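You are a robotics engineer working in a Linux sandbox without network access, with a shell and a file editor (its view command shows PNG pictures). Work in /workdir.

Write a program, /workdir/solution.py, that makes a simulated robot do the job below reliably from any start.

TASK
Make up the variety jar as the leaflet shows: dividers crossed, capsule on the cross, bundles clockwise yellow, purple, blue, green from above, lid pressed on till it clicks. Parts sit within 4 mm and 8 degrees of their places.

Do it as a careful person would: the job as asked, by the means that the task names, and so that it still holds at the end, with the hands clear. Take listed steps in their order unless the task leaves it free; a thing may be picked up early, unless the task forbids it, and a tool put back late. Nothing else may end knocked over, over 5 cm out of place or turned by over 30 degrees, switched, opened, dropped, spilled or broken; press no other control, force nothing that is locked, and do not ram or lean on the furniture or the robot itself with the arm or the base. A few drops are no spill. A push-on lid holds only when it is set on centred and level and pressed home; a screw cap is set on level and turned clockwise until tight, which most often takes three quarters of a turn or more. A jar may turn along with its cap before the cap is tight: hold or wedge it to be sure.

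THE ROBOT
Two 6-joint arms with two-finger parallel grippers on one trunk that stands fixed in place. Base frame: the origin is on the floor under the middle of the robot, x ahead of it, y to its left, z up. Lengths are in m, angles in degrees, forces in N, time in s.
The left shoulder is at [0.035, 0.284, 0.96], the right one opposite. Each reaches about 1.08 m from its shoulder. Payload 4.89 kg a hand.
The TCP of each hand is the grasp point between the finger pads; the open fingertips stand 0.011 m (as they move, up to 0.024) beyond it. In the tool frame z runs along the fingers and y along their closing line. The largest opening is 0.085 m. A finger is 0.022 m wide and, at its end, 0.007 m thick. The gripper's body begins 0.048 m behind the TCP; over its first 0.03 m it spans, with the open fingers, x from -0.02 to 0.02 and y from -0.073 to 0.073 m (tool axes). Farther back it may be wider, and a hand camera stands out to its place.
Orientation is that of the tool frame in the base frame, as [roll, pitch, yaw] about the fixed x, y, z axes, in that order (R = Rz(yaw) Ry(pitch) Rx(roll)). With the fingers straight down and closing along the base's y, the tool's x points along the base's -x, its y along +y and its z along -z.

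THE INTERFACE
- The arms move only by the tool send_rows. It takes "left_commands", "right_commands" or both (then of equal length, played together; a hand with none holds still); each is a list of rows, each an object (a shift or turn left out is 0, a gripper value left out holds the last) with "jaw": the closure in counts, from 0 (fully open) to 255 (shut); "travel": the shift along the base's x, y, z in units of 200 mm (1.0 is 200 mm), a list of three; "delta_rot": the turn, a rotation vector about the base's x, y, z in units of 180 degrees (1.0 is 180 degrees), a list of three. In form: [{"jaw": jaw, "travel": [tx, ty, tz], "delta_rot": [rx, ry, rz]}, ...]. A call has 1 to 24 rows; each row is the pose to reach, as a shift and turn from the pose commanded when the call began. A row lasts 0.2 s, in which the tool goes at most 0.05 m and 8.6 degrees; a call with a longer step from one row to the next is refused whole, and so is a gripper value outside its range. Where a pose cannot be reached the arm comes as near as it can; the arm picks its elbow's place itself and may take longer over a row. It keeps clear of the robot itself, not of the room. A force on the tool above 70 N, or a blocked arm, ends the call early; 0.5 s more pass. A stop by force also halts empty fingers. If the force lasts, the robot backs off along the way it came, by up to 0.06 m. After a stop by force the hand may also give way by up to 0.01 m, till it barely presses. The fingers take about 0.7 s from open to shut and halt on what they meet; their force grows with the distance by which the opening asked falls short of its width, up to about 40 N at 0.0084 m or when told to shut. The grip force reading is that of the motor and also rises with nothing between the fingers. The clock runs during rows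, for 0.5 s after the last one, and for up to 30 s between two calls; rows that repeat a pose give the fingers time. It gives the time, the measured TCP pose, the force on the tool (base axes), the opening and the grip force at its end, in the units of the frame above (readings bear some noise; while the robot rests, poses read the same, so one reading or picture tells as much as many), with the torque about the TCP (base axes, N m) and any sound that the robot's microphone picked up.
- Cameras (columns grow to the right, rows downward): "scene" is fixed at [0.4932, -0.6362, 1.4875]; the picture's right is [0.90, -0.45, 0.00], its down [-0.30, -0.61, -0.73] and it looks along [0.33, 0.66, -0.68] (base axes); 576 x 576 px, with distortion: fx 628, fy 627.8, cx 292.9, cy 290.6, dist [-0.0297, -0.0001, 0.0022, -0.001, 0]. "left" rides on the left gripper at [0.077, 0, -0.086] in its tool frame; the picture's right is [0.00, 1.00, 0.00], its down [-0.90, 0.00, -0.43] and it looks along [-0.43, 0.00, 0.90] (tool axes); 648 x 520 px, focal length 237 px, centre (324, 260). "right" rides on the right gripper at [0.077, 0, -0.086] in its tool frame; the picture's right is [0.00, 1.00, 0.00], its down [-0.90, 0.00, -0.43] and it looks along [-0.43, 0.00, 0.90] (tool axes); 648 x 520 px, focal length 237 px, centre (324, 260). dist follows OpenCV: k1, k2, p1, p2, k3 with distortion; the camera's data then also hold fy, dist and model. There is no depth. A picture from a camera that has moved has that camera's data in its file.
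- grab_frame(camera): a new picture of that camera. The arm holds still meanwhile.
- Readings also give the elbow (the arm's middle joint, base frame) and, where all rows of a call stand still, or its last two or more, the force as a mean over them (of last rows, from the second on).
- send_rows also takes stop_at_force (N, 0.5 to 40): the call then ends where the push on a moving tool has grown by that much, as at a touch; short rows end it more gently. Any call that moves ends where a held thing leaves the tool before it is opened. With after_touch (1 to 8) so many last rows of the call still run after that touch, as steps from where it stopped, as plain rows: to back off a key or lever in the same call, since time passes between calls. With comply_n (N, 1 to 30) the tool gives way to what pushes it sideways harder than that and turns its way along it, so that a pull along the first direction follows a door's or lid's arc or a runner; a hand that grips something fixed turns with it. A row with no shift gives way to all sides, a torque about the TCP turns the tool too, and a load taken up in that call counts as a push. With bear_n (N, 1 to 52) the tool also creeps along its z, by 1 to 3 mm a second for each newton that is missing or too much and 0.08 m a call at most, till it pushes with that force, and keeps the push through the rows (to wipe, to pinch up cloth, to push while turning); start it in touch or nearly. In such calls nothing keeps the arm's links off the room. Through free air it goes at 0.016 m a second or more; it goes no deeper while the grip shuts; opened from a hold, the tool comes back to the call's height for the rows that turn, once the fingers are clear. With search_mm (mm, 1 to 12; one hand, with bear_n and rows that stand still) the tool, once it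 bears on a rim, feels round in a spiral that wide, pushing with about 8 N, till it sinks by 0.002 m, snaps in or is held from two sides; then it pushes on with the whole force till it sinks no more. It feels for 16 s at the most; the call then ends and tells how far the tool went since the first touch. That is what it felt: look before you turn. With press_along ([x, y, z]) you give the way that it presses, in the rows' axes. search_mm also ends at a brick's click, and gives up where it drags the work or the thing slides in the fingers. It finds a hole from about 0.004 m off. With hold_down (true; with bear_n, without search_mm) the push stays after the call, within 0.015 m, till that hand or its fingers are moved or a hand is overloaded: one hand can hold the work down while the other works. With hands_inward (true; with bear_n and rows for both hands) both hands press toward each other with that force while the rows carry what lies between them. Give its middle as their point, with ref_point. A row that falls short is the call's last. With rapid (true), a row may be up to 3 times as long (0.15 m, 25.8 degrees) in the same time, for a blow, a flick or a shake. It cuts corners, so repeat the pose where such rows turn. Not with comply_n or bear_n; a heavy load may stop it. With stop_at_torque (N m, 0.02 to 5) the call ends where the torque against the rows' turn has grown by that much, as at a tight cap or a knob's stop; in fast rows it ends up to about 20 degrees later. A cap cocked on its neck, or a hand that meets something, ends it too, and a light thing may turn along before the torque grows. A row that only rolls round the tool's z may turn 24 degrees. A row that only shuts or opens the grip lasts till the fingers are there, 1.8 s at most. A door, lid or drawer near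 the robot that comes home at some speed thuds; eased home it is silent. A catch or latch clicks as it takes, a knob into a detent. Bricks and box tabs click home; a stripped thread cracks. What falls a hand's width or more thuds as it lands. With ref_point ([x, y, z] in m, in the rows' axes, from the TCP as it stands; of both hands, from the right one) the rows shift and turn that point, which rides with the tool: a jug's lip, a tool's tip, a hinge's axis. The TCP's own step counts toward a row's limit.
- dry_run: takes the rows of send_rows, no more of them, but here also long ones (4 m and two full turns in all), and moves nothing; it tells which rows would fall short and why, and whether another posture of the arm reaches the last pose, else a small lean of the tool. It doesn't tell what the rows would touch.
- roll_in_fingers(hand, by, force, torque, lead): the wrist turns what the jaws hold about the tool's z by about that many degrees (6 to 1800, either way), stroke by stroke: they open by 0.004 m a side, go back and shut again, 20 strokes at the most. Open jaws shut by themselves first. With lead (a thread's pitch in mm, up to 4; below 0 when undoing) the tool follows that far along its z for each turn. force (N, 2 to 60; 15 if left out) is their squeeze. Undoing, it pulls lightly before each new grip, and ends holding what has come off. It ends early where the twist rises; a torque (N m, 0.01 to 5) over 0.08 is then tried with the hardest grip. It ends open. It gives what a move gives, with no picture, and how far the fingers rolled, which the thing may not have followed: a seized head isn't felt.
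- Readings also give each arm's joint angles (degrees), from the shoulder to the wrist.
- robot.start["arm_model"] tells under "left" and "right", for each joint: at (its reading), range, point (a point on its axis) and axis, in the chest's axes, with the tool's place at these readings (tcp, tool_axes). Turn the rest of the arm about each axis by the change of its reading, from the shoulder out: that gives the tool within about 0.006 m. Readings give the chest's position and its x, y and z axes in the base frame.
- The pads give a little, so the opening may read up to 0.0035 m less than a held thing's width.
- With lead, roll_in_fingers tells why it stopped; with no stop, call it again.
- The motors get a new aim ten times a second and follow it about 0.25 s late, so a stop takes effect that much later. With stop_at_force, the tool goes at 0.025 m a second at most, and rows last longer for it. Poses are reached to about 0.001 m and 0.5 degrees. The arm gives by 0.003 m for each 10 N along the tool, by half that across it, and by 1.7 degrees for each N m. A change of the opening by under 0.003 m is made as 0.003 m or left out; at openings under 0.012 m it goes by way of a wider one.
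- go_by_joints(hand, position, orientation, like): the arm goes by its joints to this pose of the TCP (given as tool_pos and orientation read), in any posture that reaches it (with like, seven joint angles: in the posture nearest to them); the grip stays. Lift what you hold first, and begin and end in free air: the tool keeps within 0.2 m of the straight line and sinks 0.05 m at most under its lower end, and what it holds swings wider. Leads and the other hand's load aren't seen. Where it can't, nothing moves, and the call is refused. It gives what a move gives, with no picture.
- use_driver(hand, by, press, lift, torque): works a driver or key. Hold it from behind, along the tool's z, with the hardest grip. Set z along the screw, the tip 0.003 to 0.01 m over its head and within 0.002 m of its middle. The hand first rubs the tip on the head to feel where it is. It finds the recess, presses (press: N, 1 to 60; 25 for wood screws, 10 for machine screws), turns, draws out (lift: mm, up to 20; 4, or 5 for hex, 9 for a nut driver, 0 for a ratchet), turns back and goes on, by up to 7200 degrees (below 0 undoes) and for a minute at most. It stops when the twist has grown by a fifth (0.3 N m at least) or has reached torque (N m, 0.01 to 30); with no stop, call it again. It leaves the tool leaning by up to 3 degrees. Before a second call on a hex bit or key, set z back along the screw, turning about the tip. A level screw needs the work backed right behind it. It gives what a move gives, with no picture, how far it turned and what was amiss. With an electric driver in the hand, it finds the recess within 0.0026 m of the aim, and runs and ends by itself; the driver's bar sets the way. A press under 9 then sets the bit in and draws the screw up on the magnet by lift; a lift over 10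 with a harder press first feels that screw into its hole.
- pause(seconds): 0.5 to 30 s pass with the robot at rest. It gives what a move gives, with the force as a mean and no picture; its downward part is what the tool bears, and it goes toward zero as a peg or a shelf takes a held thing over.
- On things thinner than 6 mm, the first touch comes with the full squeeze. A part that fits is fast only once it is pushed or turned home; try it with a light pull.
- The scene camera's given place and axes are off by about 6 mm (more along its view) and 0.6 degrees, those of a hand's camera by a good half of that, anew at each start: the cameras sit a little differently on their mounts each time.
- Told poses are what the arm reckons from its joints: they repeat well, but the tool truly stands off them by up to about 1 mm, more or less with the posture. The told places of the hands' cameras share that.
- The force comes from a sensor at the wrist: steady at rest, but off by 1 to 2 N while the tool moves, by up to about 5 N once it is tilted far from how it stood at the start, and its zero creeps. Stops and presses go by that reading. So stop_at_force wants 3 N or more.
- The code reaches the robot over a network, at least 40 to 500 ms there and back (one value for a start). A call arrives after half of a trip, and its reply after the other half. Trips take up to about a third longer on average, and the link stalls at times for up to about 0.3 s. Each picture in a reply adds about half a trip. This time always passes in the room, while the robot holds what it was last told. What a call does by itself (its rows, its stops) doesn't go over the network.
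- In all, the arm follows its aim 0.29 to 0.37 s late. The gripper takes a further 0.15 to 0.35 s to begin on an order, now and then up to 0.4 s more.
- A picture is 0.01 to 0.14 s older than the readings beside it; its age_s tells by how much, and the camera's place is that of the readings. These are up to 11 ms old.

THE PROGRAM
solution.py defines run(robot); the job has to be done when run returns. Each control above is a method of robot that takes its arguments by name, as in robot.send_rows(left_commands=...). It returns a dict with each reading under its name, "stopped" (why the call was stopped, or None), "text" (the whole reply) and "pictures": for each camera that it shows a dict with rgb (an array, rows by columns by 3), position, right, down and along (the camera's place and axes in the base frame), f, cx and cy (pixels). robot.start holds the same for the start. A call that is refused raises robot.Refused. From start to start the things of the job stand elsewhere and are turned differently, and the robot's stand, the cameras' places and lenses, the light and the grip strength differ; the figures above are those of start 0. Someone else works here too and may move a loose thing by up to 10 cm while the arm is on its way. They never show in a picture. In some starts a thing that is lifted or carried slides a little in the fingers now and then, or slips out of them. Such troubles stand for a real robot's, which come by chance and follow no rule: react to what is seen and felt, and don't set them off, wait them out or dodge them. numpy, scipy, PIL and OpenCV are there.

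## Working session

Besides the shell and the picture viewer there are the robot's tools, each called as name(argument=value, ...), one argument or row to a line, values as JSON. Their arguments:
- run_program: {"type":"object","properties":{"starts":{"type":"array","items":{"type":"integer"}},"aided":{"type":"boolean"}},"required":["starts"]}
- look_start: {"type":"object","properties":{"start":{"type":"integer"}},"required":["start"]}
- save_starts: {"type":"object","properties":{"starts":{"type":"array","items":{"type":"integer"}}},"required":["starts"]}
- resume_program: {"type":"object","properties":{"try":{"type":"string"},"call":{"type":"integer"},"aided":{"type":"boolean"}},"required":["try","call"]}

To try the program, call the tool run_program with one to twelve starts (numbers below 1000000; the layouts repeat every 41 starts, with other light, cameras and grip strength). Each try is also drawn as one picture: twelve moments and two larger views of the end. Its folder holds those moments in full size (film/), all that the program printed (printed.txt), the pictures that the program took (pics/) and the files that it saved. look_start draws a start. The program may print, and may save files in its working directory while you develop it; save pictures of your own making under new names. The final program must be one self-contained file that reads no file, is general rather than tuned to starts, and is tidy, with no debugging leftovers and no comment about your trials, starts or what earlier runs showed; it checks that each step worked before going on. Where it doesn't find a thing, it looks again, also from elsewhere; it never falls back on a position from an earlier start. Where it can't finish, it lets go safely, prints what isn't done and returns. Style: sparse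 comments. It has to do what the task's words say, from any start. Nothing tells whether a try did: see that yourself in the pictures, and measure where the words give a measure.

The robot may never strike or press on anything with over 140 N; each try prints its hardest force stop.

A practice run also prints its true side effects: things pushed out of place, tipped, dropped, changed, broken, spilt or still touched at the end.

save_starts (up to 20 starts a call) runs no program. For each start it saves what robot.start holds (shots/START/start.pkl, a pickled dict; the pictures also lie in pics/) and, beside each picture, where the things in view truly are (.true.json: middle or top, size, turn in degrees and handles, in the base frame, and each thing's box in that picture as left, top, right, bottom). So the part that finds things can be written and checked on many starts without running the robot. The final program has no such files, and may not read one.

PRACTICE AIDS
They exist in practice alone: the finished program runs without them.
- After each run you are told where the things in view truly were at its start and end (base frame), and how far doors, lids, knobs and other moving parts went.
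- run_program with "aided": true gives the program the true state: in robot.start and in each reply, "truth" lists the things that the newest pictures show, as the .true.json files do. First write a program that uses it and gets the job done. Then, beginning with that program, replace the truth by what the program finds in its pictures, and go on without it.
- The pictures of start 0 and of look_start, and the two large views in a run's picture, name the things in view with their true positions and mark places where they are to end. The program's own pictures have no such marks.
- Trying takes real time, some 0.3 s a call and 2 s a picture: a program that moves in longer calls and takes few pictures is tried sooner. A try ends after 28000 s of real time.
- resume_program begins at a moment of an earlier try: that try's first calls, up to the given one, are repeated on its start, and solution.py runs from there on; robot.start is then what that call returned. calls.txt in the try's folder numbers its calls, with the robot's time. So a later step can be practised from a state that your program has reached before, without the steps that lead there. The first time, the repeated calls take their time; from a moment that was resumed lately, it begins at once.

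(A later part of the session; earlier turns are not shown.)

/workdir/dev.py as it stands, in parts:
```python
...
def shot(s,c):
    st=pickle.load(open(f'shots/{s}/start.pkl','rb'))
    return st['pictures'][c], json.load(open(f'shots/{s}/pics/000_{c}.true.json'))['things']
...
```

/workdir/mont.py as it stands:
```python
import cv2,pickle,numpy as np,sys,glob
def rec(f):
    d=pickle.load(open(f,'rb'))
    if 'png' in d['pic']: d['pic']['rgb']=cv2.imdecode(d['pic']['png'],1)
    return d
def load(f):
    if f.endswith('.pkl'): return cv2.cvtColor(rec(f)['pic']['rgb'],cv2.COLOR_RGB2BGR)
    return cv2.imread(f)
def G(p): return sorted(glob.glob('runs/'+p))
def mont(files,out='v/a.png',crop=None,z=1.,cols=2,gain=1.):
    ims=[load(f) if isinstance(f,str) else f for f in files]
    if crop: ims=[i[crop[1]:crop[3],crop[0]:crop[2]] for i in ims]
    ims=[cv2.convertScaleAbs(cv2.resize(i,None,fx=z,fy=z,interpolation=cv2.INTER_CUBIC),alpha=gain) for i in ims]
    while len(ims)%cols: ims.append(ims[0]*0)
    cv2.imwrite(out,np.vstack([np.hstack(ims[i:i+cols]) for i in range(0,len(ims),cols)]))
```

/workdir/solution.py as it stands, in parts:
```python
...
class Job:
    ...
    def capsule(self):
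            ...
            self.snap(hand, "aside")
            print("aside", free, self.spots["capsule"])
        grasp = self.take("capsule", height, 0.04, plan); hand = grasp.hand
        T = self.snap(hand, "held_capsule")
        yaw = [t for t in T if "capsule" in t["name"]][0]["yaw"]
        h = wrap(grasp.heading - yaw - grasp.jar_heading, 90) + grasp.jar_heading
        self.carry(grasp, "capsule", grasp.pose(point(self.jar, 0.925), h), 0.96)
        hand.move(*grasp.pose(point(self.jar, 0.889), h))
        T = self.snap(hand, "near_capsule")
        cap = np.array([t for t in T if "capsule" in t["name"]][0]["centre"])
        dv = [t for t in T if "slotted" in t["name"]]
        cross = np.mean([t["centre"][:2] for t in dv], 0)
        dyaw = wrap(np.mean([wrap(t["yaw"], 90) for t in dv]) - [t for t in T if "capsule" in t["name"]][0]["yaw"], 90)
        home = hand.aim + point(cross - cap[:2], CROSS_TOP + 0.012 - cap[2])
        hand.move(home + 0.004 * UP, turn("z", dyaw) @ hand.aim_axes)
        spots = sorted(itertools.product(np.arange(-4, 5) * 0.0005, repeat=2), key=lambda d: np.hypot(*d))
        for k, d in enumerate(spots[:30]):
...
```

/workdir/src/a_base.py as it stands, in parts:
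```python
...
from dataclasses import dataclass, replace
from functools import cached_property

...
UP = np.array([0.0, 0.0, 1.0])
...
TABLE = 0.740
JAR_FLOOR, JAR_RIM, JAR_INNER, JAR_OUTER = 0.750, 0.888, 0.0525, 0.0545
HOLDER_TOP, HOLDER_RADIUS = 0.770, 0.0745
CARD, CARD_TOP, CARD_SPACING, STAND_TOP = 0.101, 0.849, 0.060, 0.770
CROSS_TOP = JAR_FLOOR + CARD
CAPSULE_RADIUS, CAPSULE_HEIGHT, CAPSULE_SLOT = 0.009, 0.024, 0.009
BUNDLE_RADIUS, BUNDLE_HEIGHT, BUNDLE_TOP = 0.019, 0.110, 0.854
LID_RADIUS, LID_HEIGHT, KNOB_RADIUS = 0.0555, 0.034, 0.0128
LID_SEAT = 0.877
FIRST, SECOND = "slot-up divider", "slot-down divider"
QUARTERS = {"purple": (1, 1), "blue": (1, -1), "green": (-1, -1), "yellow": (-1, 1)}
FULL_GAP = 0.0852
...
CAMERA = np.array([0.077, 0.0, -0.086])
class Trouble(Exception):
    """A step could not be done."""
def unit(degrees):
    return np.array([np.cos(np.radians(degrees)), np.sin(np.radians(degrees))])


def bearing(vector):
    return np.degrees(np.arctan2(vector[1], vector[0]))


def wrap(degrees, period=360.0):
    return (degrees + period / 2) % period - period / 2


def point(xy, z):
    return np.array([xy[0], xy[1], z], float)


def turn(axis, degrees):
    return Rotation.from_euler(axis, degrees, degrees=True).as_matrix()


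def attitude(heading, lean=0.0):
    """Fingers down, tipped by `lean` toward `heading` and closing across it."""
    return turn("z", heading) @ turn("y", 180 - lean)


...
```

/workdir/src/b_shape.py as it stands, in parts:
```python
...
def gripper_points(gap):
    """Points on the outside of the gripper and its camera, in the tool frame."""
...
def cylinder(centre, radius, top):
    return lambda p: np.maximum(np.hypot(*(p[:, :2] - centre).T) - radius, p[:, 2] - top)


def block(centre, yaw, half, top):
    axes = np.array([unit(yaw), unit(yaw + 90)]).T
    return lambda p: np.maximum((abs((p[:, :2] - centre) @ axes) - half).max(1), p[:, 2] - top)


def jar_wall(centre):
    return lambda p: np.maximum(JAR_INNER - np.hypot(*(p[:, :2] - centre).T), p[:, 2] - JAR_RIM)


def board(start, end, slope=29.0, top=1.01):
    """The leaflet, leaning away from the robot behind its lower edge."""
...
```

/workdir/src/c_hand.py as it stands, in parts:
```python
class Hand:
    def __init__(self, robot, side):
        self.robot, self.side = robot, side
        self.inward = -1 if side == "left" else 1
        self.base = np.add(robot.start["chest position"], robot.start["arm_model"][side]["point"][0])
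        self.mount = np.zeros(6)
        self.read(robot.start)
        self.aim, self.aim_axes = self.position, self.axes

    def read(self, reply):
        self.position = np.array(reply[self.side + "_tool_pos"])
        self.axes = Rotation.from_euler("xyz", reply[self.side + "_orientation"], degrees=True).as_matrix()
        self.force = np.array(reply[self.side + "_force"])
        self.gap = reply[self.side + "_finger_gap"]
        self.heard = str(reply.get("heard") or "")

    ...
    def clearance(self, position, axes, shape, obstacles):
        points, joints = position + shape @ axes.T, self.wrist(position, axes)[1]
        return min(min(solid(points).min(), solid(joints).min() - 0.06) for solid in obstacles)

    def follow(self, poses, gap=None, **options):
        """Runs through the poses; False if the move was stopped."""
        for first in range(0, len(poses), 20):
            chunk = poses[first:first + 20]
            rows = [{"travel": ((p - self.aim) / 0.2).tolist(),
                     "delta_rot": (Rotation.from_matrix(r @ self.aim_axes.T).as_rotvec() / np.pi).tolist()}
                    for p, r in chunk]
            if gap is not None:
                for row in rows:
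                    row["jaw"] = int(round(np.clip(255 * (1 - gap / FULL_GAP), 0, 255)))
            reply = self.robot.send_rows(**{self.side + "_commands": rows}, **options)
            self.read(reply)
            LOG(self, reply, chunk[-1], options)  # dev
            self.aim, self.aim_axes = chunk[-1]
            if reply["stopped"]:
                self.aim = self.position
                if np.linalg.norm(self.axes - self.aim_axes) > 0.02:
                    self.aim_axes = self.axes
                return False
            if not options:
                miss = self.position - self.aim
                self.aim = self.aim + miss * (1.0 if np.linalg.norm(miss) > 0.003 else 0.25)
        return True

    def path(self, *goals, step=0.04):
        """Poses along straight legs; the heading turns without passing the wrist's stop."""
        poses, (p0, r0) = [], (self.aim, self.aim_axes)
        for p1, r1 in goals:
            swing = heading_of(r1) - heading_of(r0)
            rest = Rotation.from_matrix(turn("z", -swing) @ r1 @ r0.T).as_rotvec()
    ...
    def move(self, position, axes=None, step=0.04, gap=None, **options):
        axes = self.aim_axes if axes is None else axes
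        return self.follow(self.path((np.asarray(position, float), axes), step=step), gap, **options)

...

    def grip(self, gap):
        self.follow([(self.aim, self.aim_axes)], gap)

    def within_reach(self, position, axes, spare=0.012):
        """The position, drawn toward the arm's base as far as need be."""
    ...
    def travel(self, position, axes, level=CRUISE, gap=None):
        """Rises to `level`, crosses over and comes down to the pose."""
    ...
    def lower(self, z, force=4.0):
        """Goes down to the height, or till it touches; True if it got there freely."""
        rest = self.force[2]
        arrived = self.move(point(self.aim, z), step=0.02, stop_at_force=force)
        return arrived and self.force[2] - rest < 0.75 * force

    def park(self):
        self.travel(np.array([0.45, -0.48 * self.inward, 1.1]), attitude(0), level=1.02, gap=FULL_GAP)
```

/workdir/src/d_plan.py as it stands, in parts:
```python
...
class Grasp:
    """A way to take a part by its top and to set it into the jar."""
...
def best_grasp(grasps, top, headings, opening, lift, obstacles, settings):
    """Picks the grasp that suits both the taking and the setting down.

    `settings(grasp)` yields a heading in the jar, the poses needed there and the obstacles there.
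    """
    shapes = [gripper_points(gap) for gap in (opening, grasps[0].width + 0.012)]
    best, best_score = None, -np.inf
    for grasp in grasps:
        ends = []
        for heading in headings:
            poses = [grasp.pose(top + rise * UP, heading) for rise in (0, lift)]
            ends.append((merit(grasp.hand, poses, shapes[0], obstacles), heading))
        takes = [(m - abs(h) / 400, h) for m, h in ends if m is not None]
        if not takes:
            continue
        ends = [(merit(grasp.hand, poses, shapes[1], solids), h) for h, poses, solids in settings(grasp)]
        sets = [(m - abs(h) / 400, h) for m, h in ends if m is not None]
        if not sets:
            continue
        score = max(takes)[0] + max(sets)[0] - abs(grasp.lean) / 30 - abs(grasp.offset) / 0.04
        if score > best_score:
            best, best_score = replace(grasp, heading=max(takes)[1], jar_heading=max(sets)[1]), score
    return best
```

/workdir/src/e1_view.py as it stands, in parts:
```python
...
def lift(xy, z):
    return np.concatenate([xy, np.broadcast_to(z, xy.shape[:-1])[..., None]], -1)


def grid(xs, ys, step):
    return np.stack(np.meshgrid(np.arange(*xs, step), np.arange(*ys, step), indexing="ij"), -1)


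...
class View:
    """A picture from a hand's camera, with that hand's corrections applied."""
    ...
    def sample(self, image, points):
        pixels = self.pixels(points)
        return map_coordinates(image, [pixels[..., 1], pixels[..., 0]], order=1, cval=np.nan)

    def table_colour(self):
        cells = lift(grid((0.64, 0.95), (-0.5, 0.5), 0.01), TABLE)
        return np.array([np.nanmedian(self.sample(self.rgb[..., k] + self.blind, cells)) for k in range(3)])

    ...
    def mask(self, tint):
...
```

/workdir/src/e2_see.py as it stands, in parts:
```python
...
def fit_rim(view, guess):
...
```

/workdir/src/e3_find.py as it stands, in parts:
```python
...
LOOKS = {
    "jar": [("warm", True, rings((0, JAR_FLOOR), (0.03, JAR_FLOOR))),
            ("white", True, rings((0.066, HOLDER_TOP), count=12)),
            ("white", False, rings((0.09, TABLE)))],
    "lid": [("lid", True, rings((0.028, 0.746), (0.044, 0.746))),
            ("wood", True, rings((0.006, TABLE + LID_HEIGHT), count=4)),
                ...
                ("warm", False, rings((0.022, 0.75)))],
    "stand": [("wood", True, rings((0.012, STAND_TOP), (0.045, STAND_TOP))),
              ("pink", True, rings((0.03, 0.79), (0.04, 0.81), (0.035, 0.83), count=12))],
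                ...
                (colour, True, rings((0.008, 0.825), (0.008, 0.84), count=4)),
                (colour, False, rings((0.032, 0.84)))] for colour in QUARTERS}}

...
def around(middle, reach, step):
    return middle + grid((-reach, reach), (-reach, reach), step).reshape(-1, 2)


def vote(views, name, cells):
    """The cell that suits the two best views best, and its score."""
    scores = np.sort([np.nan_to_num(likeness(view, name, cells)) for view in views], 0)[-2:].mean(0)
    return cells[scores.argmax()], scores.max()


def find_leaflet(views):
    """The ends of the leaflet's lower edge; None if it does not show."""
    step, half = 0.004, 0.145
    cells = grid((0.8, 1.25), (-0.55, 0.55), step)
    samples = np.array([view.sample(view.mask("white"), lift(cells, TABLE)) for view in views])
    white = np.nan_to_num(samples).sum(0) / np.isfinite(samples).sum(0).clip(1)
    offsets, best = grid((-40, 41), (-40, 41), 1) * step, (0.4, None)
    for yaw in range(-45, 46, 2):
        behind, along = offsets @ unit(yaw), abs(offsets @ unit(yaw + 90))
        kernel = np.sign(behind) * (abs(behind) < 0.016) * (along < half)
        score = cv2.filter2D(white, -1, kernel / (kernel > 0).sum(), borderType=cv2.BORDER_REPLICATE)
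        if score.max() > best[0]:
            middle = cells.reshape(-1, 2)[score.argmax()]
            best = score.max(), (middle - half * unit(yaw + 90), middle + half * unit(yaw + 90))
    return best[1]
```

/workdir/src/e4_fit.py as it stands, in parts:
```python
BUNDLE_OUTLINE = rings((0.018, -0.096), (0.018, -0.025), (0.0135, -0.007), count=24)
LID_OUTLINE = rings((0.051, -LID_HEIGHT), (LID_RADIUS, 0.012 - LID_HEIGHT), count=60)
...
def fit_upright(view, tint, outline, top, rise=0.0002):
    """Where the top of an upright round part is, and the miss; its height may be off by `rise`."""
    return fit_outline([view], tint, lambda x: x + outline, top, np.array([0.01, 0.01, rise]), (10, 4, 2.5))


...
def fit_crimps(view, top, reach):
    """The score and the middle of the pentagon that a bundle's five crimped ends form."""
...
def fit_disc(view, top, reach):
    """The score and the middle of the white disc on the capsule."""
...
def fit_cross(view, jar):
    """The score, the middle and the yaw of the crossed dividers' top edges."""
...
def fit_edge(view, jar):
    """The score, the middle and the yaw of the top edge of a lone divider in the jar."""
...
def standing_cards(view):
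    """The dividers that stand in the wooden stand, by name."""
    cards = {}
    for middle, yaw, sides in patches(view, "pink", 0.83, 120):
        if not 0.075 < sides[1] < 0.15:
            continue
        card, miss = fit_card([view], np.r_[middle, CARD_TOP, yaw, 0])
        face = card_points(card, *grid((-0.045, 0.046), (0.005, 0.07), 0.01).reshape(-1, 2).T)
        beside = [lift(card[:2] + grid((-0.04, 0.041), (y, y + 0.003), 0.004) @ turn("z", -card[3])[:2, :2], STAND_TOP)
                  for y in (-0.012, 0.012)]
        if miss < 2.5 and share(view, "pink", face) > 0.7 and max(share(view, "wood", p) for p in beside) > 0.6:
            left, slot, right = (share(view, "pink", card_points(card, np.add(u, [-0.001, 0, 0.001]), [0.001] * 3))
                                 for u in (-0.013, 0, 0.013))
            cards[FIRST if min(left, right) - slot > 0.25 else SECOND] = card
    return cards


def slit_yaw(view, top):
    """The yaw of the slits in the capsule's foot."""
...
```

View /workdir/v/a.png

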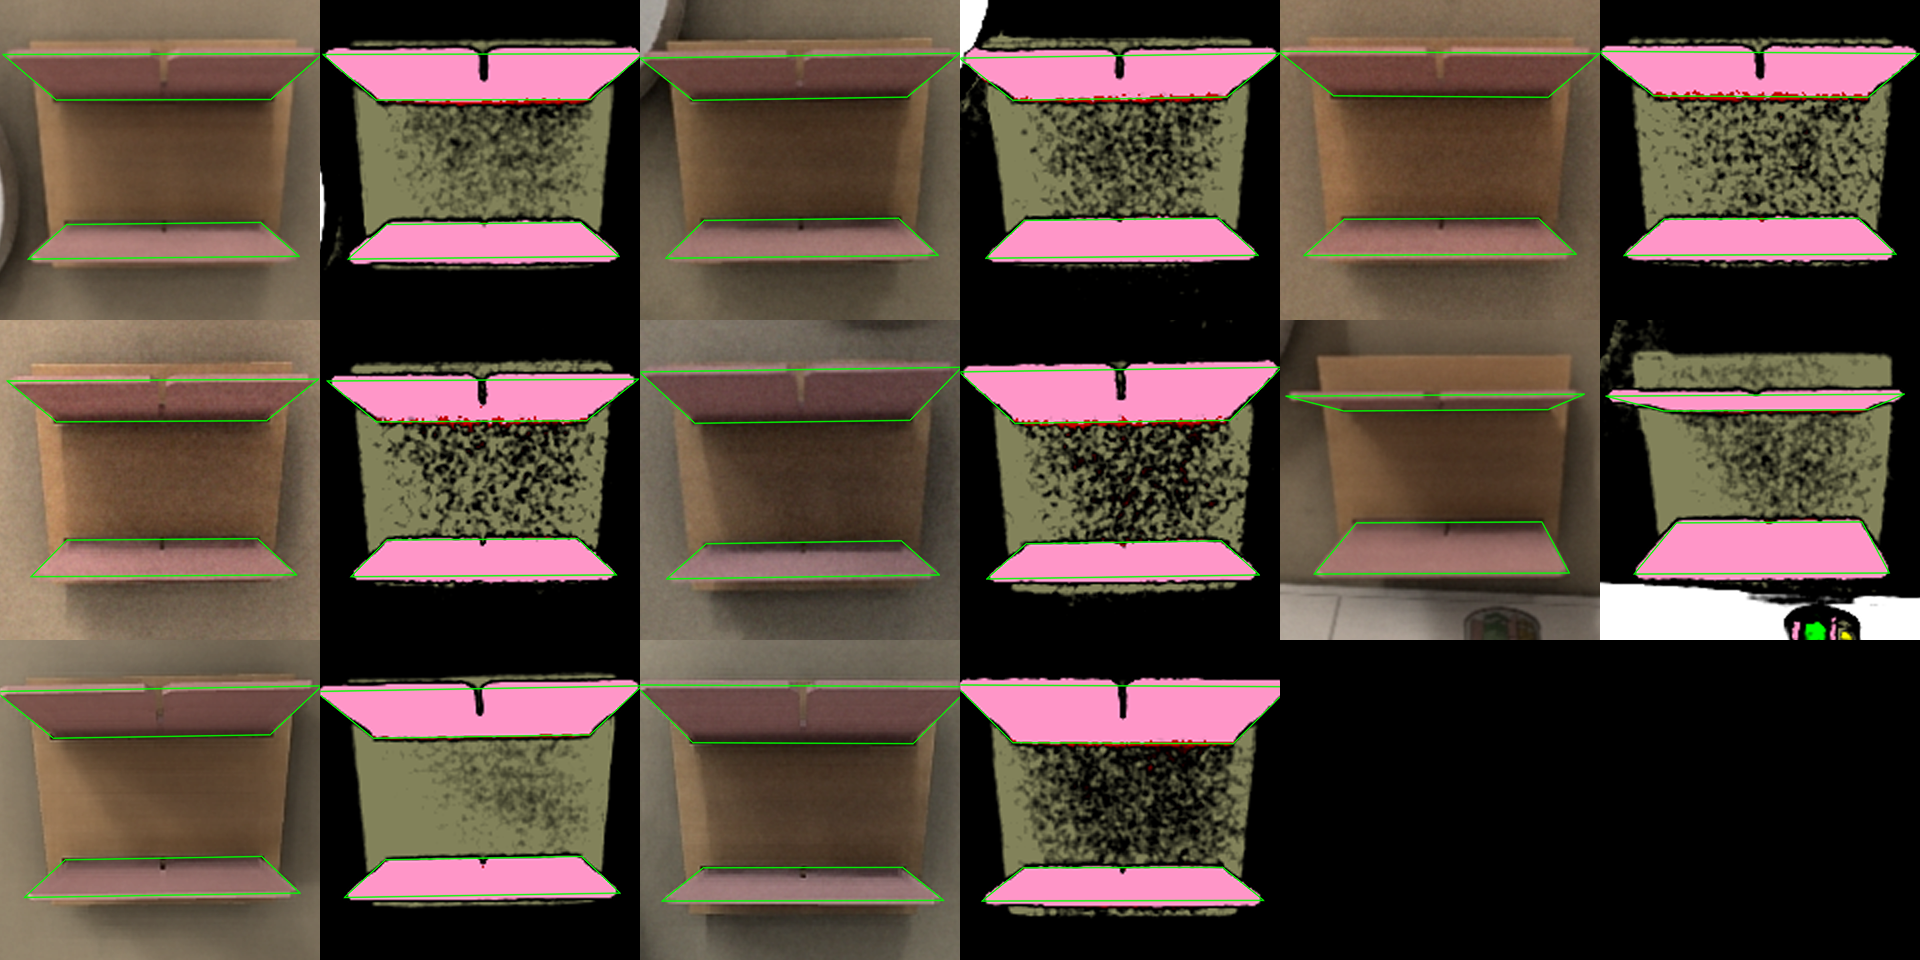

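```bash
cd /workdir && sed -i 's/max(share(view, "wood", p)/max(share(view, "warm", p)/' src/e4_fit.py && sed -i 's/"stand": \[("wood", True/"stand": [("warm", True/' src/e3_find.py && python3 - <<'EOF'
p='src/c_hand.py'; s=open(p).read()
s=s.replace("        self.mount = np.zeros(6)\n","        self.mount, self.table_colour, self.held = np.zeros(6), None, 0.0\n")
s=s.replace('''            self.aim, self.aim_axes = chunk[-1]
            if reply["stopped"]:
                self.aim = self.position
                if np.linalg.norm(self.axes - self.aim_axes) > 0.02:
                    self.aim_axes = self.axes
                return False
            if not options:
                miss = self.position - self.aim
                self.aim = self.aim + miss * (1.0 if np.linalg.norm(miss) > 0.003 else 0.25)
''','''            self.aim, self.aim_axes = chunk[-1]
            if reply["stopped"]:
                self.aim = self.position
                if np.linalg.norm(self.axes - self.aim_axes) > 0.02:
                    self.aim_axes = self.axes
            elif not options:
                miss = self.position - self.aim
                self.aim = self.aim + miss * (1.0 if np.linalg.norm(miss) > 0.003 else 0.25)
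            if self.gap < self.held / 2:
                self.held = 0.0
                raise Trouble("it slipped out of the fingers")
            if reply["stopped"]:
                if not options:
                    raise Trouble("the arm was stopped: " + reply["stopped"])
                return False
''')
s=s.replace('''    def grip(self, gap):
        self.follow([(self.aim, self.aim_axes)], gap)
''','''    def open(self, gap):
        self.held = 0.0
        self.follow([(self.aim, self.aim_axes)], gap)

    def grip(self, width):
        """Shuts the fingers; True if they hold something of that width."""
        self.follow([(self.aim, self.aim_axes)], 0.0)
        if abs(self.gap - width) < 0.0009 + 0.06 * width:
            self.held = width
        return self.held > 0
''')
s=s.replace('''"""Runs through the poses; False if the move was stopped."""''','''"""Runs through the poses; False if a touch ended the move."""''')
open(p,'w').write(s)
p='src/d_plan.py'; s=open(p).read()
s=s.replace("- abs(grasp.lean) / 30 - abs(grasp.offset) / 0.04","- abs(grasp.lean) / 30 - abs(grasp.offset) / 0.04 + grasp.depth / 0.012")
s=s.replace('''    return best
''','''    if best is None:
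        raise Trouble("no grasp reaches it")
    return best
''')
open(p,'w').write(s)
EOF
cat > src/f_scene.py <<'EOF'
OPEN_HAND = gripper_points(FULL_GAP)
TABLE_CELLS = grid((0.6, 1.1), (-0.68, 0.68), 0.004).reshape(-1, 2)
TOPS = {"jar": JAR_RIM, "stand": STAND_TOP, "capsule": TABLE + CAPSULE_HEIGHT, "lid": TABLE + LID_HEIGHT,
        **dict.fromkeys(QUARTERS, BUNDLE_TOP)}
LEAST_LIKENESS = {"jar": 0.35, "stand": 0.06, "capsule": 0.03, "lid": 0.3, **dict.fromkeys(QUARTERS, 0.1)}


def measure(view, name, top):
    """The top of a round part that stands near `top`; None if it does not show there."""
    if name == "lid":
        top, miss = fit_upright(view, "warm", LID_OUTLINE, top)
        return top if miss < 1.2 else None
    score, middle = fit_disc(view, top, 0.01) if name == "capsule" else fit_crimps(view, top, 0.026)
    return point(middle, top[2]) if score > (0.09 if name == "capsule" else 0.2) else None


class Scene:
    """What is known of the table, and the looks that keep it up to date."""

    def __init__(self, robot):
        self.robot = robot
        self.hands = [Hand(robot, "left"), Hand(robot, "right")]
        self.out = list(self.hands)
        self.tops, self.card_yaws, self.placed = {}, {}, []
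        self.jar = self.leaflet = self.stand = self.inside = None
        self.surveys = 0

    def use(self, hand):
        """Clears the table for this hand."""
        for other in self.out:
            if other is not hand:
                other.park()
        self.out = [hand] if hand else []

    def snap(self, hand, tag=""):
        reply = self.robot.grab_frame(camera=hand.side)
        SAVE(hand, reply, tag)  # dev
        return View(reply["pictures"][hand.side], hand)

    def obstacles(self, but=None):
        solids = [lambda p: p[:, 2] - TABLE + 0.008,
                  cylinder(self.jar, JAR_OUTER, JAR_RIM), cylinder(self.jar, HOLDER_RADIUS, HOLDER_TOP)]
        if self.leaflet:
            solids.append(board(*self.leaflet))
        if self.stand:
            solids.append(block(*self.stand, np.array([0.06, 0.05]), STAND_TOP))
        for name, top in self.tops.items():
            if name in self.card_yaws and name != but:
                solids.append(block(top[:2], self.card_yaws[name], np.array([CARD / 2, 0.002]), top[2]))
            elif name not in (but, "stand"):
                radius = {"lid": LID_RADIUS, "capsule": CAPSULE_RADIUS}.get(name, BUNDLE_RADIUS)
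                solids.append(cylinder(top[:2], radius, top[2]))
        return solids

    def look(self, hand, eye, headings=range(-90, 91, 30), tag=""):
        """Takes a picture with the camera as near to `eye` as the arm allows."""
        poses, solids = [], self.obstacles()
        for heading, lean in itertools.product(headings, (0, 7, 14)):
            axes = attitude(heading, lean)
            wanted = eye - axes @ CAMERA
            position = hand.within_reach(wanted, axes)
            cost = np.linalg.norm(position - wanted) + abs(heading) / 5000 + lean / 2000
            poses.append((cost + (hand.clearance(position, axes, OPEN_HAND, solids) < 0.015), position, axes))
        self.use(hand)
        hand.travel(*min(poses, key=lambda pose: pose[0])[1:], level=0.94, gap=FULL_GAP)
        return self.snap(hand, tag)

    def survey(self):
        """Looks over the whole table, each time from other places, and notes what stands where."""
        places = [((0.79, 0.42), (0.77, 0.11)), ((0.7, 0.3), (0.74, -0.03)),
                  ((0.8, 0.53), (0.81, 0.23))][self.surveys % 3]
        self.surveys += 1
        views = []
        for hand in sorted(self.hands, key=lambda hand: hand not in self.out):
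            self.use(hand)
            for x, y in places:
                hand.travel(np.array([x, -y * hand.inward, 1.11]), attitude(0, 6), gap=FULL_GAP)
                views.append(self.snap(hand, "survey"))
            if hand.table_colour is None:
                hand.table_colour = np.mean([view.table_colour() for view in views[-2:]], 0)
        self.leaflet = find_leaflet(views) or self.leaflet
        for name in LOOKS:
            if name not in self.placed and (name != "jar" or self.jar is None):
                middle, score = vote(views, name, TABLE_CELLS)
                self.tops.pop(name, None)
                if score > LEAST_LIKENESS[name]:
                    self.tops[name] = point(middle, TOPS[name])
        if "jar" in self.tops:
            self.jar = self.tops.pop("jar")[:2]
        return views

    def calibrate(self):
        """Finds the jar and, from its rim, how each camera sits on its hand."""
        pending = list(self.hands)
        for _ in range(3):
            self.survey()
            for hand in pending[::-1] if self.jar is not None else ():
                views = [self.look(hand, point(self.jar - back * unit(heading), height), [heading], "cal")
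                         for heading, back, height in ((0, 0.02, 1.14), (0, 0.09, 1.04), (80, 0.02, 1.04),
                                                       (0, 0.02, 1.04), (-80, 0.02, 1.04))]
                found = calibrate(views, vote(views[:1], "jar", around(self.jar, 0.03, 0.003))[0])
                if found:
                    hand.mount, self.jar = found
                    pending.remove(hand)
            if not pending:
                return
            self.jar = None
        raise Trouble("the jar was not found")

    def inspect(self, hand):
        """The view into the jar by this hand, taken anew if anything has been put in since."""
        if self.inside is None or self.inside.hand is not hand:
            for headings in (range(-90, 91, 30), (-60, 60)):
                view = self.look(hand, point(self.jar, 1.04), headings, "inside")
                middle = fit_rim(view, self.jar)
                if middle is not None:
                    self.jar, self.inside = middle, view
                    return view
            raise Trouble("the jar's rim does not show")
        return self.inside

    def cross(self, hand):
        """The middle and the yaw of the crossed dividers; None if they are not crossed."""
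        score, middle, yaw = fit_cross(self.inspect(hand), self.jar)
        return (middle, yaw) if score > 0.15 else None

    def nearer(self, place):
        return self.hands[int(place[1] < 0)]

    def locate_card(self, name, hand):
        for back in (0.03, 0.06, -0.03):
            middle = self.tops.get(name, self.tops.get("stand"))
            if middle is None:
                break
            heading = wrap(self.card_yaws.get(name, 90) + 90, 180)
            view = self.look(hand, point(middle[:2] - back * unit(heading), 1.03), [heading], "stand")
            cards = {key: card for key, card in standing_cards(view).items()
                     if key not in self.placed and np.linalg.norm(card[:2] - self.jar) > HOLDER_RADIUS}
            for key, card in cards.items():
                self.tops[key], self.card_yaws[key] = card[:3], card[3]
            if len(cards) == 2:
                self.stand = (cards[FIRST][:2] + cards[SECOND][:2]) / 2, cards[FIRST][3]
            if name in cards and np.linalg.norm(self.tops[name][:2] - middle[:2]) < 0.04:
                return True
        return False

    def relocate(self, name, view):
        """Measures a round part anew, near where it stood; False if it is not to be seen."""
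        top = self.tops.pop(name)
        middle, score = vote([view], name, around(top[:2], 0.13, 0.004))
        found = measure(view, name, point(middle, top[2])) if score > LEAST_LIKENESS[name] else None
        if found is not None:
            self.tops[name] = found
        return found is not None

    def locate(self, name, hand):
        """Measures the part from close by."""
        if name in (FIRST, SECOND):
            if self.locate_card(name, hand):
                return
        else:
            for _ in range(3):
                top = self.tops[name]
                eye = top + ([0, 0, 0.17] if name in QUARTERS else [-0.05, 0, 0.26])
                if name == "capsule":
                    eye = point(top[:2] + 0.07 * unit(bearing(top[:2] - self.jar) + 90 * hand.inward
                                                      * -np.sign(top[0] - self.jar[0])), 1.02)
                if not self.relocate(name, self.look(hand, eye, tag="top_" + name)):
                    break
                if np.linalg.norm(self.tops[name] - top) < 0.02:
                    return
        self.forget(name)
        raise Trouble("it is not where it was")

    def forget(self, name):
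        self.tops.pop(name, None)
        self.card_yaws.pop(name, None)

    def unmoved(self, name, view):
        """Whether the part still stands where it was measured."""
        top = self.tops[name]
        if name in self.card_yaws:
            edge = top + lift(grid((-0.045, 0.046), (-0.003, 0.0031), 0.001) @ turn("z", -self.card_yaws[name])[:2, :2], 0.0)
            pink = view.sample(view.mask("pink"), edge)
            return np.nan_to_num(pink).max(1)[np.isfinite(pink).all(1)].mean() > 0.6
        if name in QUARTERS:
            seen, miss = fit_upright(view, name, BUNDLE_OUTLINE, top)
            return miss < 14 and np.linalg.norm(seen - top) < 0.012
        seen = measure(view, name, top)
        if seen is not None:
            self.tops[name] = seen
        return seen is not None and np.linalg.norm(seen - top) < 0.003


EOF
cat > src/g_job.py <<'EOF'
def spiral(radius, step, bias=(0.0, 0.0)):
    """Offsets within the radius, the nearest to `bias` first."""
    count = round(radius / step)
    cells = grid((-count, count + 1), (-count, count + 1), 1).reshape(-1, 2) * step
    cells = cells[np.hypot(*cells.T) < 1.01 * radius]
    return cells[np.argsort(np.hypot(*(cells - bias).T) * cells.any(1), kind="stable")]


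class Job(Scene):
    def __init__(self, robot):
        super().__init__(robot)
        self.origin = None

    def take(self, name, plan, opening, lift=0.06):
        """Grips the part by the plan's grasp; gives the grasp, the part's top and a picture of it in the fingers."""
        hand = plan(self.hands).hand
        self.inspect(hand)
        self.locate(name, hand)
        grasp = plan([hand])
        for rise in (lift, grasp.depth + 0.012):
            pose = grasp.pose(self.tops[name] + rise * UP, grasp.heading)
            if rise == lift:
                hand.travel(*pose, gap=opening)
            elif not hand.move(*pose, step=0.02, stop_at_force=5):
                raise Trouble("something is in the way")
            if not self.unmoved(name, self.snap(hand, "pre_" + name)):
                raise Trouble("it has moved")
        top = self.tops[name]
        self.origin = grasp.pose(top, grasp.heading)
        if not (hand.move(*self.origin, step=0.02, stop_at_force=6) and hand.grip(grasp.width)):
            hand.open(opening)
            raise Trouble("the fingers missed it")
        view = self.snap(hand, "grip_" + name)
        self.forget(name)
        self.inside = None
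        hand.shift(lift * UP, step=0.02)
        return grasp, top, view

    def withdraw(self, hand):
        hand.move(hand.within_reach(point(hand.aim, max(0.945, hand.aim[2] + 0.02)), hand.aim_axes), step=0.015)

    def let_go(self, hand):
        """Sets a held part back where it came from, and lifts the hand clear."""
        if hand.held:
            position, axes = self.origin
            hand.travel(position + 0.03 * UP, axes, level=1.02)
            hand.lower(position[2] - 0.002, 3)
            hand.open(hand.held + 0.016)
        self.withdraw(hand)

    def take_card(self, name, settings):
        def plan(hands):
            grasps = [Grasp(hand, 0, lean, offset, depth, 0.002) for hand in hands for lean in range(-10, 36, 5)
                      for offset in (-0.008, 0, 0.008, 0.016, 0.024) for depth in (0.015, 0.024)]
            headings = [wrap(self.card_yaws[name]), wrap(self.card_yaws[name] + 180)]
            return best_grasp(grasps, self.tops[name], headings, 0.03, 0.045, self.obstacles(name), settings)
        return self.take(name, plan, 0.03, 0.045)[0]

    def enter(self, hand, pose, along):
        """Brings a divider through the jar's mouth; gives the shift along its width that this took."""
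        position, axes = pose(JAR_RIM + 0.025)
        hand.travel(position, axes, level=position[2])
        self.snap(hand, "over")  # dev
        for shift in np.outer([0, 0.002, -0.002, 0.004, -0.004, 0.007, -0.007], along):
            hand.move(position + shift, axes)
            if hand.follow([(p + shift, r) for p, r in map(pose, (JAR_RIM, JAR_RIM - 0.015))], stop_at_force=3):
                return shift
            hand.shift(0.005 * UP)
        raise Trouble("it does not pass the rim")

    def first_divider(self):
        """It goes in leaning toward the robot, so that it settles that way."""
        def pose(grasp, heading, foot):
            sunk = (JAR_RIM - foot) / (JAR_RIM - JAR_FLOOR)
            tilt = turn("y", -10 + 7 * sunk)
            return grasp.pose(point(self.jar + [0.007 * sunk, 0], foot) + CARD * tilt @ UP, heading, tilt)

        def settings(grasp):
            for heading in (-90, 90):
                yield heading, [pose(grasp, heading, z) for z in (JAR_FLOOR + 0.001, 0.8, 0.85, JAR_RIM + 0.025)], \
                    [jar_wall(self.jar)]

        grasp = self.take_card(FIRST, settings)
        hand, heading = grasp.hand, grasp.jar_heading
        shift = self.enter(hand, lambda foot: pose(grasp, heading, foot), [0, 1, 0])
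        poses = [pose(grasp, heading, z) for z in np.linspace(JAR_RIM - 0.025, JAR_FLOOR + 0.001, 9)]
        hand.follow([(p + shift, r) for p, r in poses], stop_at_force=3)
        if hand.position[2] > poses[-1][0][2] + grasp.depth:
            raise Trouble("it sticks in the jar")
        hand.open(0.013)
        hand.shift(0.03 * UP, step=0.005)
        self.withdraw(hand)
        return hand

    def second_divider(self):
        """Short strokes against the leaning first divider stand that up till the slots mesh."""
        def pose(grasp, foot):
            return grasp.pose(point(self.jar, foot + CARD), 0)

        def settings(grasp):
            yield 0, [pose(grasp, z) for z in (0.768, JAR_RIM + 0.025)], [jar_wall(self.jar)]

        grasp = self.take_card(SECOND, settings)
        hand = grasp.hand
        shift = self.enter(hand, lambda foot: pose(grasp, foot), [1, 0, 0])
        goal, axes = pose(grasp, 0.771)
        goal = goal + shift
        hand.move(point(goal, goal[2] + 0.044), step=0.02, stop_at_force=3)
        hand.move(point(goal - [0.002, 0, 0], hand.aim[2]))
        log = []  # dev
        for cycle in range(16):
            hand.lower(goal[2], 3)
            log.append(round(hand.position[2] - goal[2] + 0.771, 3))  # dev
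            if hand.position[2] < goal[2] + 0.004:
                break
            back = list(np.linspace(hand.aim[0] - goal[0], -0.003, 4)[1:]) + [-0.003, -0.001] if cycle else [-0.001]
            hand.follow([(point(goal + [x, 0, 0], hand.position[2] + 0.0002), axes) for x in back + [0.001, 0.003]])
        else:
            NOTE("mesh", np.array(log))  # dev
            raise Trouble("the slots do not mesh")
        NOTE("mesh", len(log))  # dev
        hand.move(point(goal, hand.aim[2]))
        hand.open(0.013)
        self.withdraw(hand)
        return hand

    def capsule_plan(self, hands, leans, settings):
        grasps = [Grasp(hand, 0, lean, 0, 0.012, 0.018) for hand in hands for lean in leans]
        return best_grasp(grasps, self.tops["capsule"], range(-165, 180, 15), 0.04, 0.06,
                          self.obstacles("capsule"), settings)

    def free_spot(self, near, but):
        cells = lift(grid((0.66, 0.82), (-0.4, 0.4), 0.01).reshape(-1, 2), 0.745)
        room = np.min([solid(cells) for solid in self.obstacles(but)[1:]], 0)
        return cells[np.argmax(room.clip(0, 0.09) - 0.1 * np.hypot(*(cells - near)[:, :2].T)), :2]

    def set_capsule_aside(self):
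        spot = point(self.free_spot(self.tops["capsule"], "capsule"), TOPS["capsule"])

        def settings(grasp):
            for heading in range(-165, 180, 15):
                yield heading, [grasp.pose(spot + z * UP, heading) for z in (0, 0.16)], self.obstacles("capsule")

        grasp = self.take("capsule", lambda hands: self.capsule_plan(hands, range(-30, 61, 5), settings), 0.04)[0]
        grasp.hand.travel(*grasp.pose(spot + 0.015 * UP, grasp.jar_heading))
        grasp.hand.lower(grasp.hand.aim[2] - 0.02, 3)
        grasp.hand.open(0.04)
        self.withdraw(grasp.hand)
        self.tops["capsule"] = spot

    def capsule(self):
        def settings(grasp):
            for heading in (-45, 0, 45):
                yield heading, [grasp.pose(point(self.jar, z), heading) for z in (0.866, 0.925)], [jar_wall(self.jar)]

        def plan(hands):
            return self.capsule_plan(hands, range(-10, 26, 5), settings)

        try:
            plan(self.hands)
        except Trouble:
            self.set_capsule_aside()
        cross, yaw = self.needed_cross(plan(self.hands).hand)
        grasp, top, view = self.take("capsule", plan, 0.04)
        hand = grasp.hand
        score, middle = fit_disc(view, top, 0.004)
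        ahead = (middle - top[:2]) @ unit(grasp.heading) if score > 0.2 else 0.0
        slit = slit_yaw(view, point(middle, top[2]))
        heading = grasp.jar_heading + wrap(grasp.heading + yaw - slit - grasp.jar_heading, 90)
        touch = point(cross - ahead * unit(heading), CROSS_TOP + CAPSULE_HEIGHT)
        hand.travel(*grasp.pose(touch + 0.05 * UP, heading))
        hand.move(*grasp.pose(touch + 0.016 * UP, heading))
        view = self.snap(hand, "near_capsule")
        slides = np.arange(-0.004, 0.0111, 0.001)
        slide = slides[np.argmax([fit_disc(view, point(cross, touch[2] + 0.016 - s), 0.001)[0] for s in slides])]
        touch[2] += slide
        for number, offset in enumerate(np.vstack([spiral(0.002, 0.001)] * 3)):
            twist = (0, 4, -4)[number // 13]
            position, axes = grasp.pose(touch + point(offset, 0), heading + twist)
            hand.move(position + 0.0025 * UP, axes)
            hand.lower(position[2] - CAPSULE_SLOT - 0.002, 4)
            if hand.position[2] < position[2] - CAPSULE_SLOT / 2:
                NOTE("peck", number, "ahead %.1f slide %.0f sunk %.1f" % (ahead * 1000, slide * 1000, (position[2] - hand.position[2]) * 1000))  # dev
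                hand.open(0.028)
                self.withdraw(hand)
                return hand
            hand.shift(0.0025 * UP)
        raise Trouble("it does not slip onto the cross")

    def needed_cross(self, hand):
        cross = self.cross(hand)
        if cross is None:
            raise Trouble("the dividers are not crossed")
        return cross

    def quarter(self, colour, hand):
        """The spot in a bundle's quarter that is as far from the dividers as from the wall."""
        cross, yaw = self.needed_cross(hand)
        outward = turn("z", yaw)[:2, :2] @ QUARTERS[colour]
        reach = JAR_INNER - BUNDLE_RADIUS - (cross - self.jar) @ outward / np.sqrt(2)
        return cross + outward * (reach + BUNDLE_RADIUS + 0.001) / (1 + np.sqrt(2))

    def bundle(self, colour):
        """The fingers do not fit into the jar beside it, so it slides down the last part of the way."""
        def settings(grasp):
            spot = self.jar + 0.022 * np.array(QUARTERS[colour])
            for heading in range(-90, 91, 15):
                yield heading, [grasp.pose(point(spot, z), heading) for z in (0.915, 1.02)], \
                    [cylinder(self.jar, JAR_OUTER, JAR_RIM)]

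        def plan(hands):
            grasps = [Grasp(hand, 0, lean, 0, 0.018, 0.0375) for hand in hands for lean in range(0, 36, 5)]
            return best_grasp(grasps, self.tops[colour], range(-90, 91, 15), 0.06, 0.06, self.obstacles(colour), settings)

        spot = self.quarter(colour, plan(self.hands).hand)
        grasp = self.take(colour, plan, 0.06)[0]
        hand, outward = grasp.hand, np.array(QUARTERS[colour])
        high, axes = grasp.pose(point(spot, JAR_RIM + BUNDLE_HEIGHT + 0.022), grasp.jar_heading)
        low = grasp.pose(point(spot, JAR_RIM + 0.003 + grasp.depth + 0.011 * np.sin(np.radians(grasp.lean))), 0)[0][2]
        hand.travel(high, axes, level=high[2])
        self.snap(hand, "over")  # dev
        offset = np.zeros(2)
        for depth, bias in ((high[2] - 0.035, -0.001 * outward), (low, 0.001 * outward)):
            for step in offset + spiral(0.0045, 0.0015, bias):
                hand.move(point(high[:2] + step, hand.aim[2]))
                if hand.lower(depth, 3):
                    if step.any(): NOTE("bundle search", round(depth, 3), step * 1000)  # dev
                    offset = step
                    break
                hand.shift(0.003 * UP)
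            else:
                raise Trouble("it does not go into its quarter")
        hand.open(0.048)
        self.withdraw(hand)
        return hand

    def lid(self):
        seat = LID_SEAT + LID_HEIGHT

        def settings(grasp):
            for heading in range(-90, 91, 15):
                yield heading, [grasp.pose(point(self.jar, z), heading) for z in (seat, 0.95)], \
                    [cylinder(self.jar, JAR_OUTER, JAR_RIM)]

        def plan(hands):
            grasps = [Grasp(hand, 0, lean, 0, 0.018, 0.0253) for hand in hands for lean in range(0, 26, 5)]
            return best_grasp(grasps, self.tops["lid"], range(-90, 91, 15), 0.05, 0.06, self.obstacles("lid"), settings)

        grasp = self.take("lid", plan, 0.05)[0]
        hand = grasp.hand
        position, axes = grasp.pose(point(self.jar, seat), grasp.jar_heading)
        hand.travel(position + 0.038 * UP, axes)
        self.snap(hand, "over")  # dev
        for offset in spiral(0.003, 0.0015):
            hand.move(point(position[:2] + offset, hand.aim[2]))
            for force in (3, 10, 12):
                hand.lower(position[2] - 0.025, force)
                if "snap" in hand.heard:
                    NOTE("lid", offset * 1000, force, "%.1f" % ((hand.position - position)[2] * 1000), hand.force)  # dev
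                    self.clicked = True
                    hand.open(0.045)
                    self.withdraw(hand)
                    return hand
            NOTE("lid no", offset * 1000, "%.1f" % ((hand.position - position)[2] * 1000), hand.force)  # dev
            hand.shift(0.02 * UP)
        raise Trouble("it does not click home")

    def in_place(self, name, hand):
        """Whether the part shows in its place in the jar."""
        if name == "lid":
            view = self.look(hand, point(self.jar, 1.08), tag="inside")
            top, miss = fit_upright(view, "warm", LID_OUTLINE, point(self.jar, LID_SEAT + LID_HEIGHT), 0.01)
            NOTE("lid at", (top - point(self.jar, LID_SEAT + LID_HEIGHT)) * 1000, "%.2f" % miss)  # dev
            return self.clicked and miss < 2 and np.linalg.norm(top[:2] - self.jar) < 0.005
        view = self.inspect(hand)
        if name == FIRST:
            score, middle, yaw = fit_edge(view, self.jar)
            return score > 0.18 and abs(yaw - 90) < 7
        cross = self.cross(hand)
        if cross is None:
            return False
        if name == SECOND:
            return abs(cross[1]) < 7
        if name == "capsule":
            return fit_disc(view, point(cross[0], CROSS_TOP + CAPSULE_HEIGHT - CAPSULE_SLOT), 0.002)[0] > 0.15
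        score, middle = fit_crimps(view, point(self.quarter(name, hand), JAR_FLOOR + BUNDLE_HEIGHT), 0.006)
        return score > 0.2

    def find(self, name):
        for _ in range(3):
            if name in (FIRST, SECOND) and name not in self.tops and "stand" in self.tops:
                self.locate_card(name, self.nearer(self.tops["stand"]))
            if name in self.tops:
                return
            self.survey()
        raise Trouble("it was not found")

    def place(self, name, step):
        for _ in range(6):
            try:
                self.find(name)
                if not self.in_place(name, step()):
                    raise Trouble("it does not show in its place")
                self.placed.append(name)
                return
            except Trouble as trouble:
                print(f"{name}: {trouble}")
                self.inside = None
                if "not found" in str(trouble): break
                for hand in self.out:
                    self.let_go(hand)
        raise Trouble("gave up")

    def run(self):
        steps = {FIRST: self.first_divider, SECOND: self.second_divider, "capsule": self.capsule,
                 **{colour: partial(self.bundle, colour) for colour in ("yellow", "purple", "blue", "green")},
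                 "lid": self.lid}
        self.clicked = False
        try:
            self.calibrate()
            for name, step in steps.items():
                self.place(name, step)
        except Trouble as trouble:
            print(f"Stopped ({trouble}). Not done:", ", ".join(name for name in steps if name not in self.placed))
        self.use(None)


def run(robot):
    Job(robot).run()


EOF
sed -i 's/from functools import cached_property/from functools import cached_property, partial/' src/a_base.py
cat > src/z_dev.py <<'EOF'
import pickle as _pk
_n = [0]
np.set_printoptions(precision=3, suppress=True)
def NOTE(*a): print(*a, end="; ")
def LOG(hand, reply, pose, options):
    s = reply["stopped"]
    if s and "changed by as much" not in str(s): print("   !", hand.side, s, hand.position, hand.gap, "t", reply["t"])
    if reply.get("heard") and "snap" not in str(reply["heard"]): print("   heard", reply["heard"], reply["t"])
def SAVE(hand, o, tag):
    _n[0] += 1
    pic = dict(o["pictures"][hand.side]); pic["png"] = cv2.imencode(".png", pic.pop("rgb"))[1]
    _pk.dump(dict(pic=pic, p=hand.position, R=hand.axes, gap=hand.gap, side=hand.side, mount=hand.mount, tc=hand.table_colour, truth=o.get("truth")), open(f"{_n[0]:03d}_{hand.side}_{tag.replace(' divider', '')}.pkl", "wb"))
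EOF
cat > build.sh <<'EOF'
#!/bin/bash
cd /workdir/src && cat a_base.py b_shape.py c_hand.py d_plan.py e1_view.py e2_see.py e3_find.py e4_fit.py f_scene.py g_job.py z_dev.py > ../solution.py && python3 -m py_compile ../solution.py && wc -l ../solution.py
EOF
chmod +x build.sh && ./build.sh; python3 -m pyflakes solution.py 2>&1 | head; grep -n "leaflet\|order\|quarter" start0/pics/*.json | head -3
```

```text
1227 ../solution.py
python3.13: No module named pyflakes
```

```bash
cd /workdir && ls v | head -40; ls runs | head -20; python3 -c "
from dev import *
p,T=shot(0,'scene'); print([t['name'] for t in T])
"
```

```text
a.png
b.png
cal_020_start1.pkl
cal_020_start10.pkl
cal_020_start12.pkl
cal_020_start13.pkl
cal_020_start4.pkl
cal_020_start5.pkl
cal_020_start6.pkl
cal_020_start8.pkl
leaf.png
m0.png
m1.png
002_start1
003_start0
004_start0
005_start0
006_start0
007_start0
007_start2
007_start3
007_start4
007_start5
008_start0
008_start2
008_start3
008_start4
008_start5
009_start2
010_start10
011_start12
012_start2
013_start2
['slotted divider', 'slotted divider', 'drying capsule', 'small bundle', 'small bundle', 'small bundle', 'small bundle', 'knobbed copper lid', 'variety jar', 'bundle tray']
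```

View /workdir/v/leaf.png

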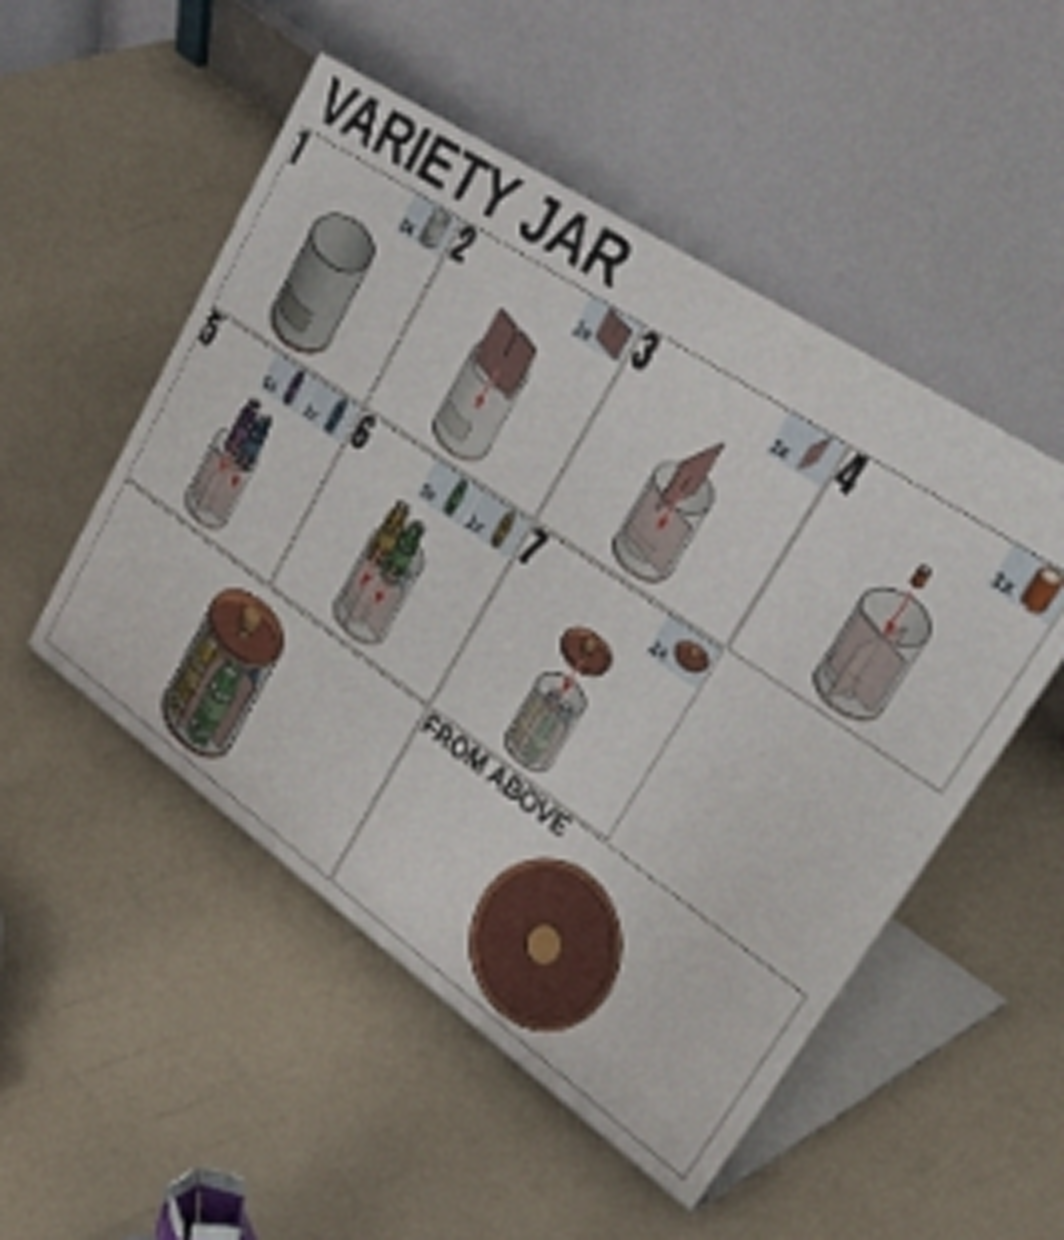

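```bash
cd /workdir && python3 - <<'EOF'
p='src/g_job.py'; s=open(p).read()
s=s.replace('''for colour in ("yellow", "purple", "blue", "green")}''','''for colour in QUARTERS}''')
open(p,'w').write(s)
p='src/f_scene.py'; s=open(p).read()
a=s.index('                eye = top + ([0, 0, 0.17]'); b=s.index('                if not self.relocate')
s=s[:a]+'''                aside = unit(bearing(top[:2] - self.jar) + 90)
                aside *= 0.07 * np.sign(aside @ (hand.base - top)[:2]) * (name == "capsule")
                eye = point(top[:2] + aside, 1.025)
'''+s[b:]
open(p,'w').write(s)
EOF
./build.sh
```

```text
1226 ../solution.py
```

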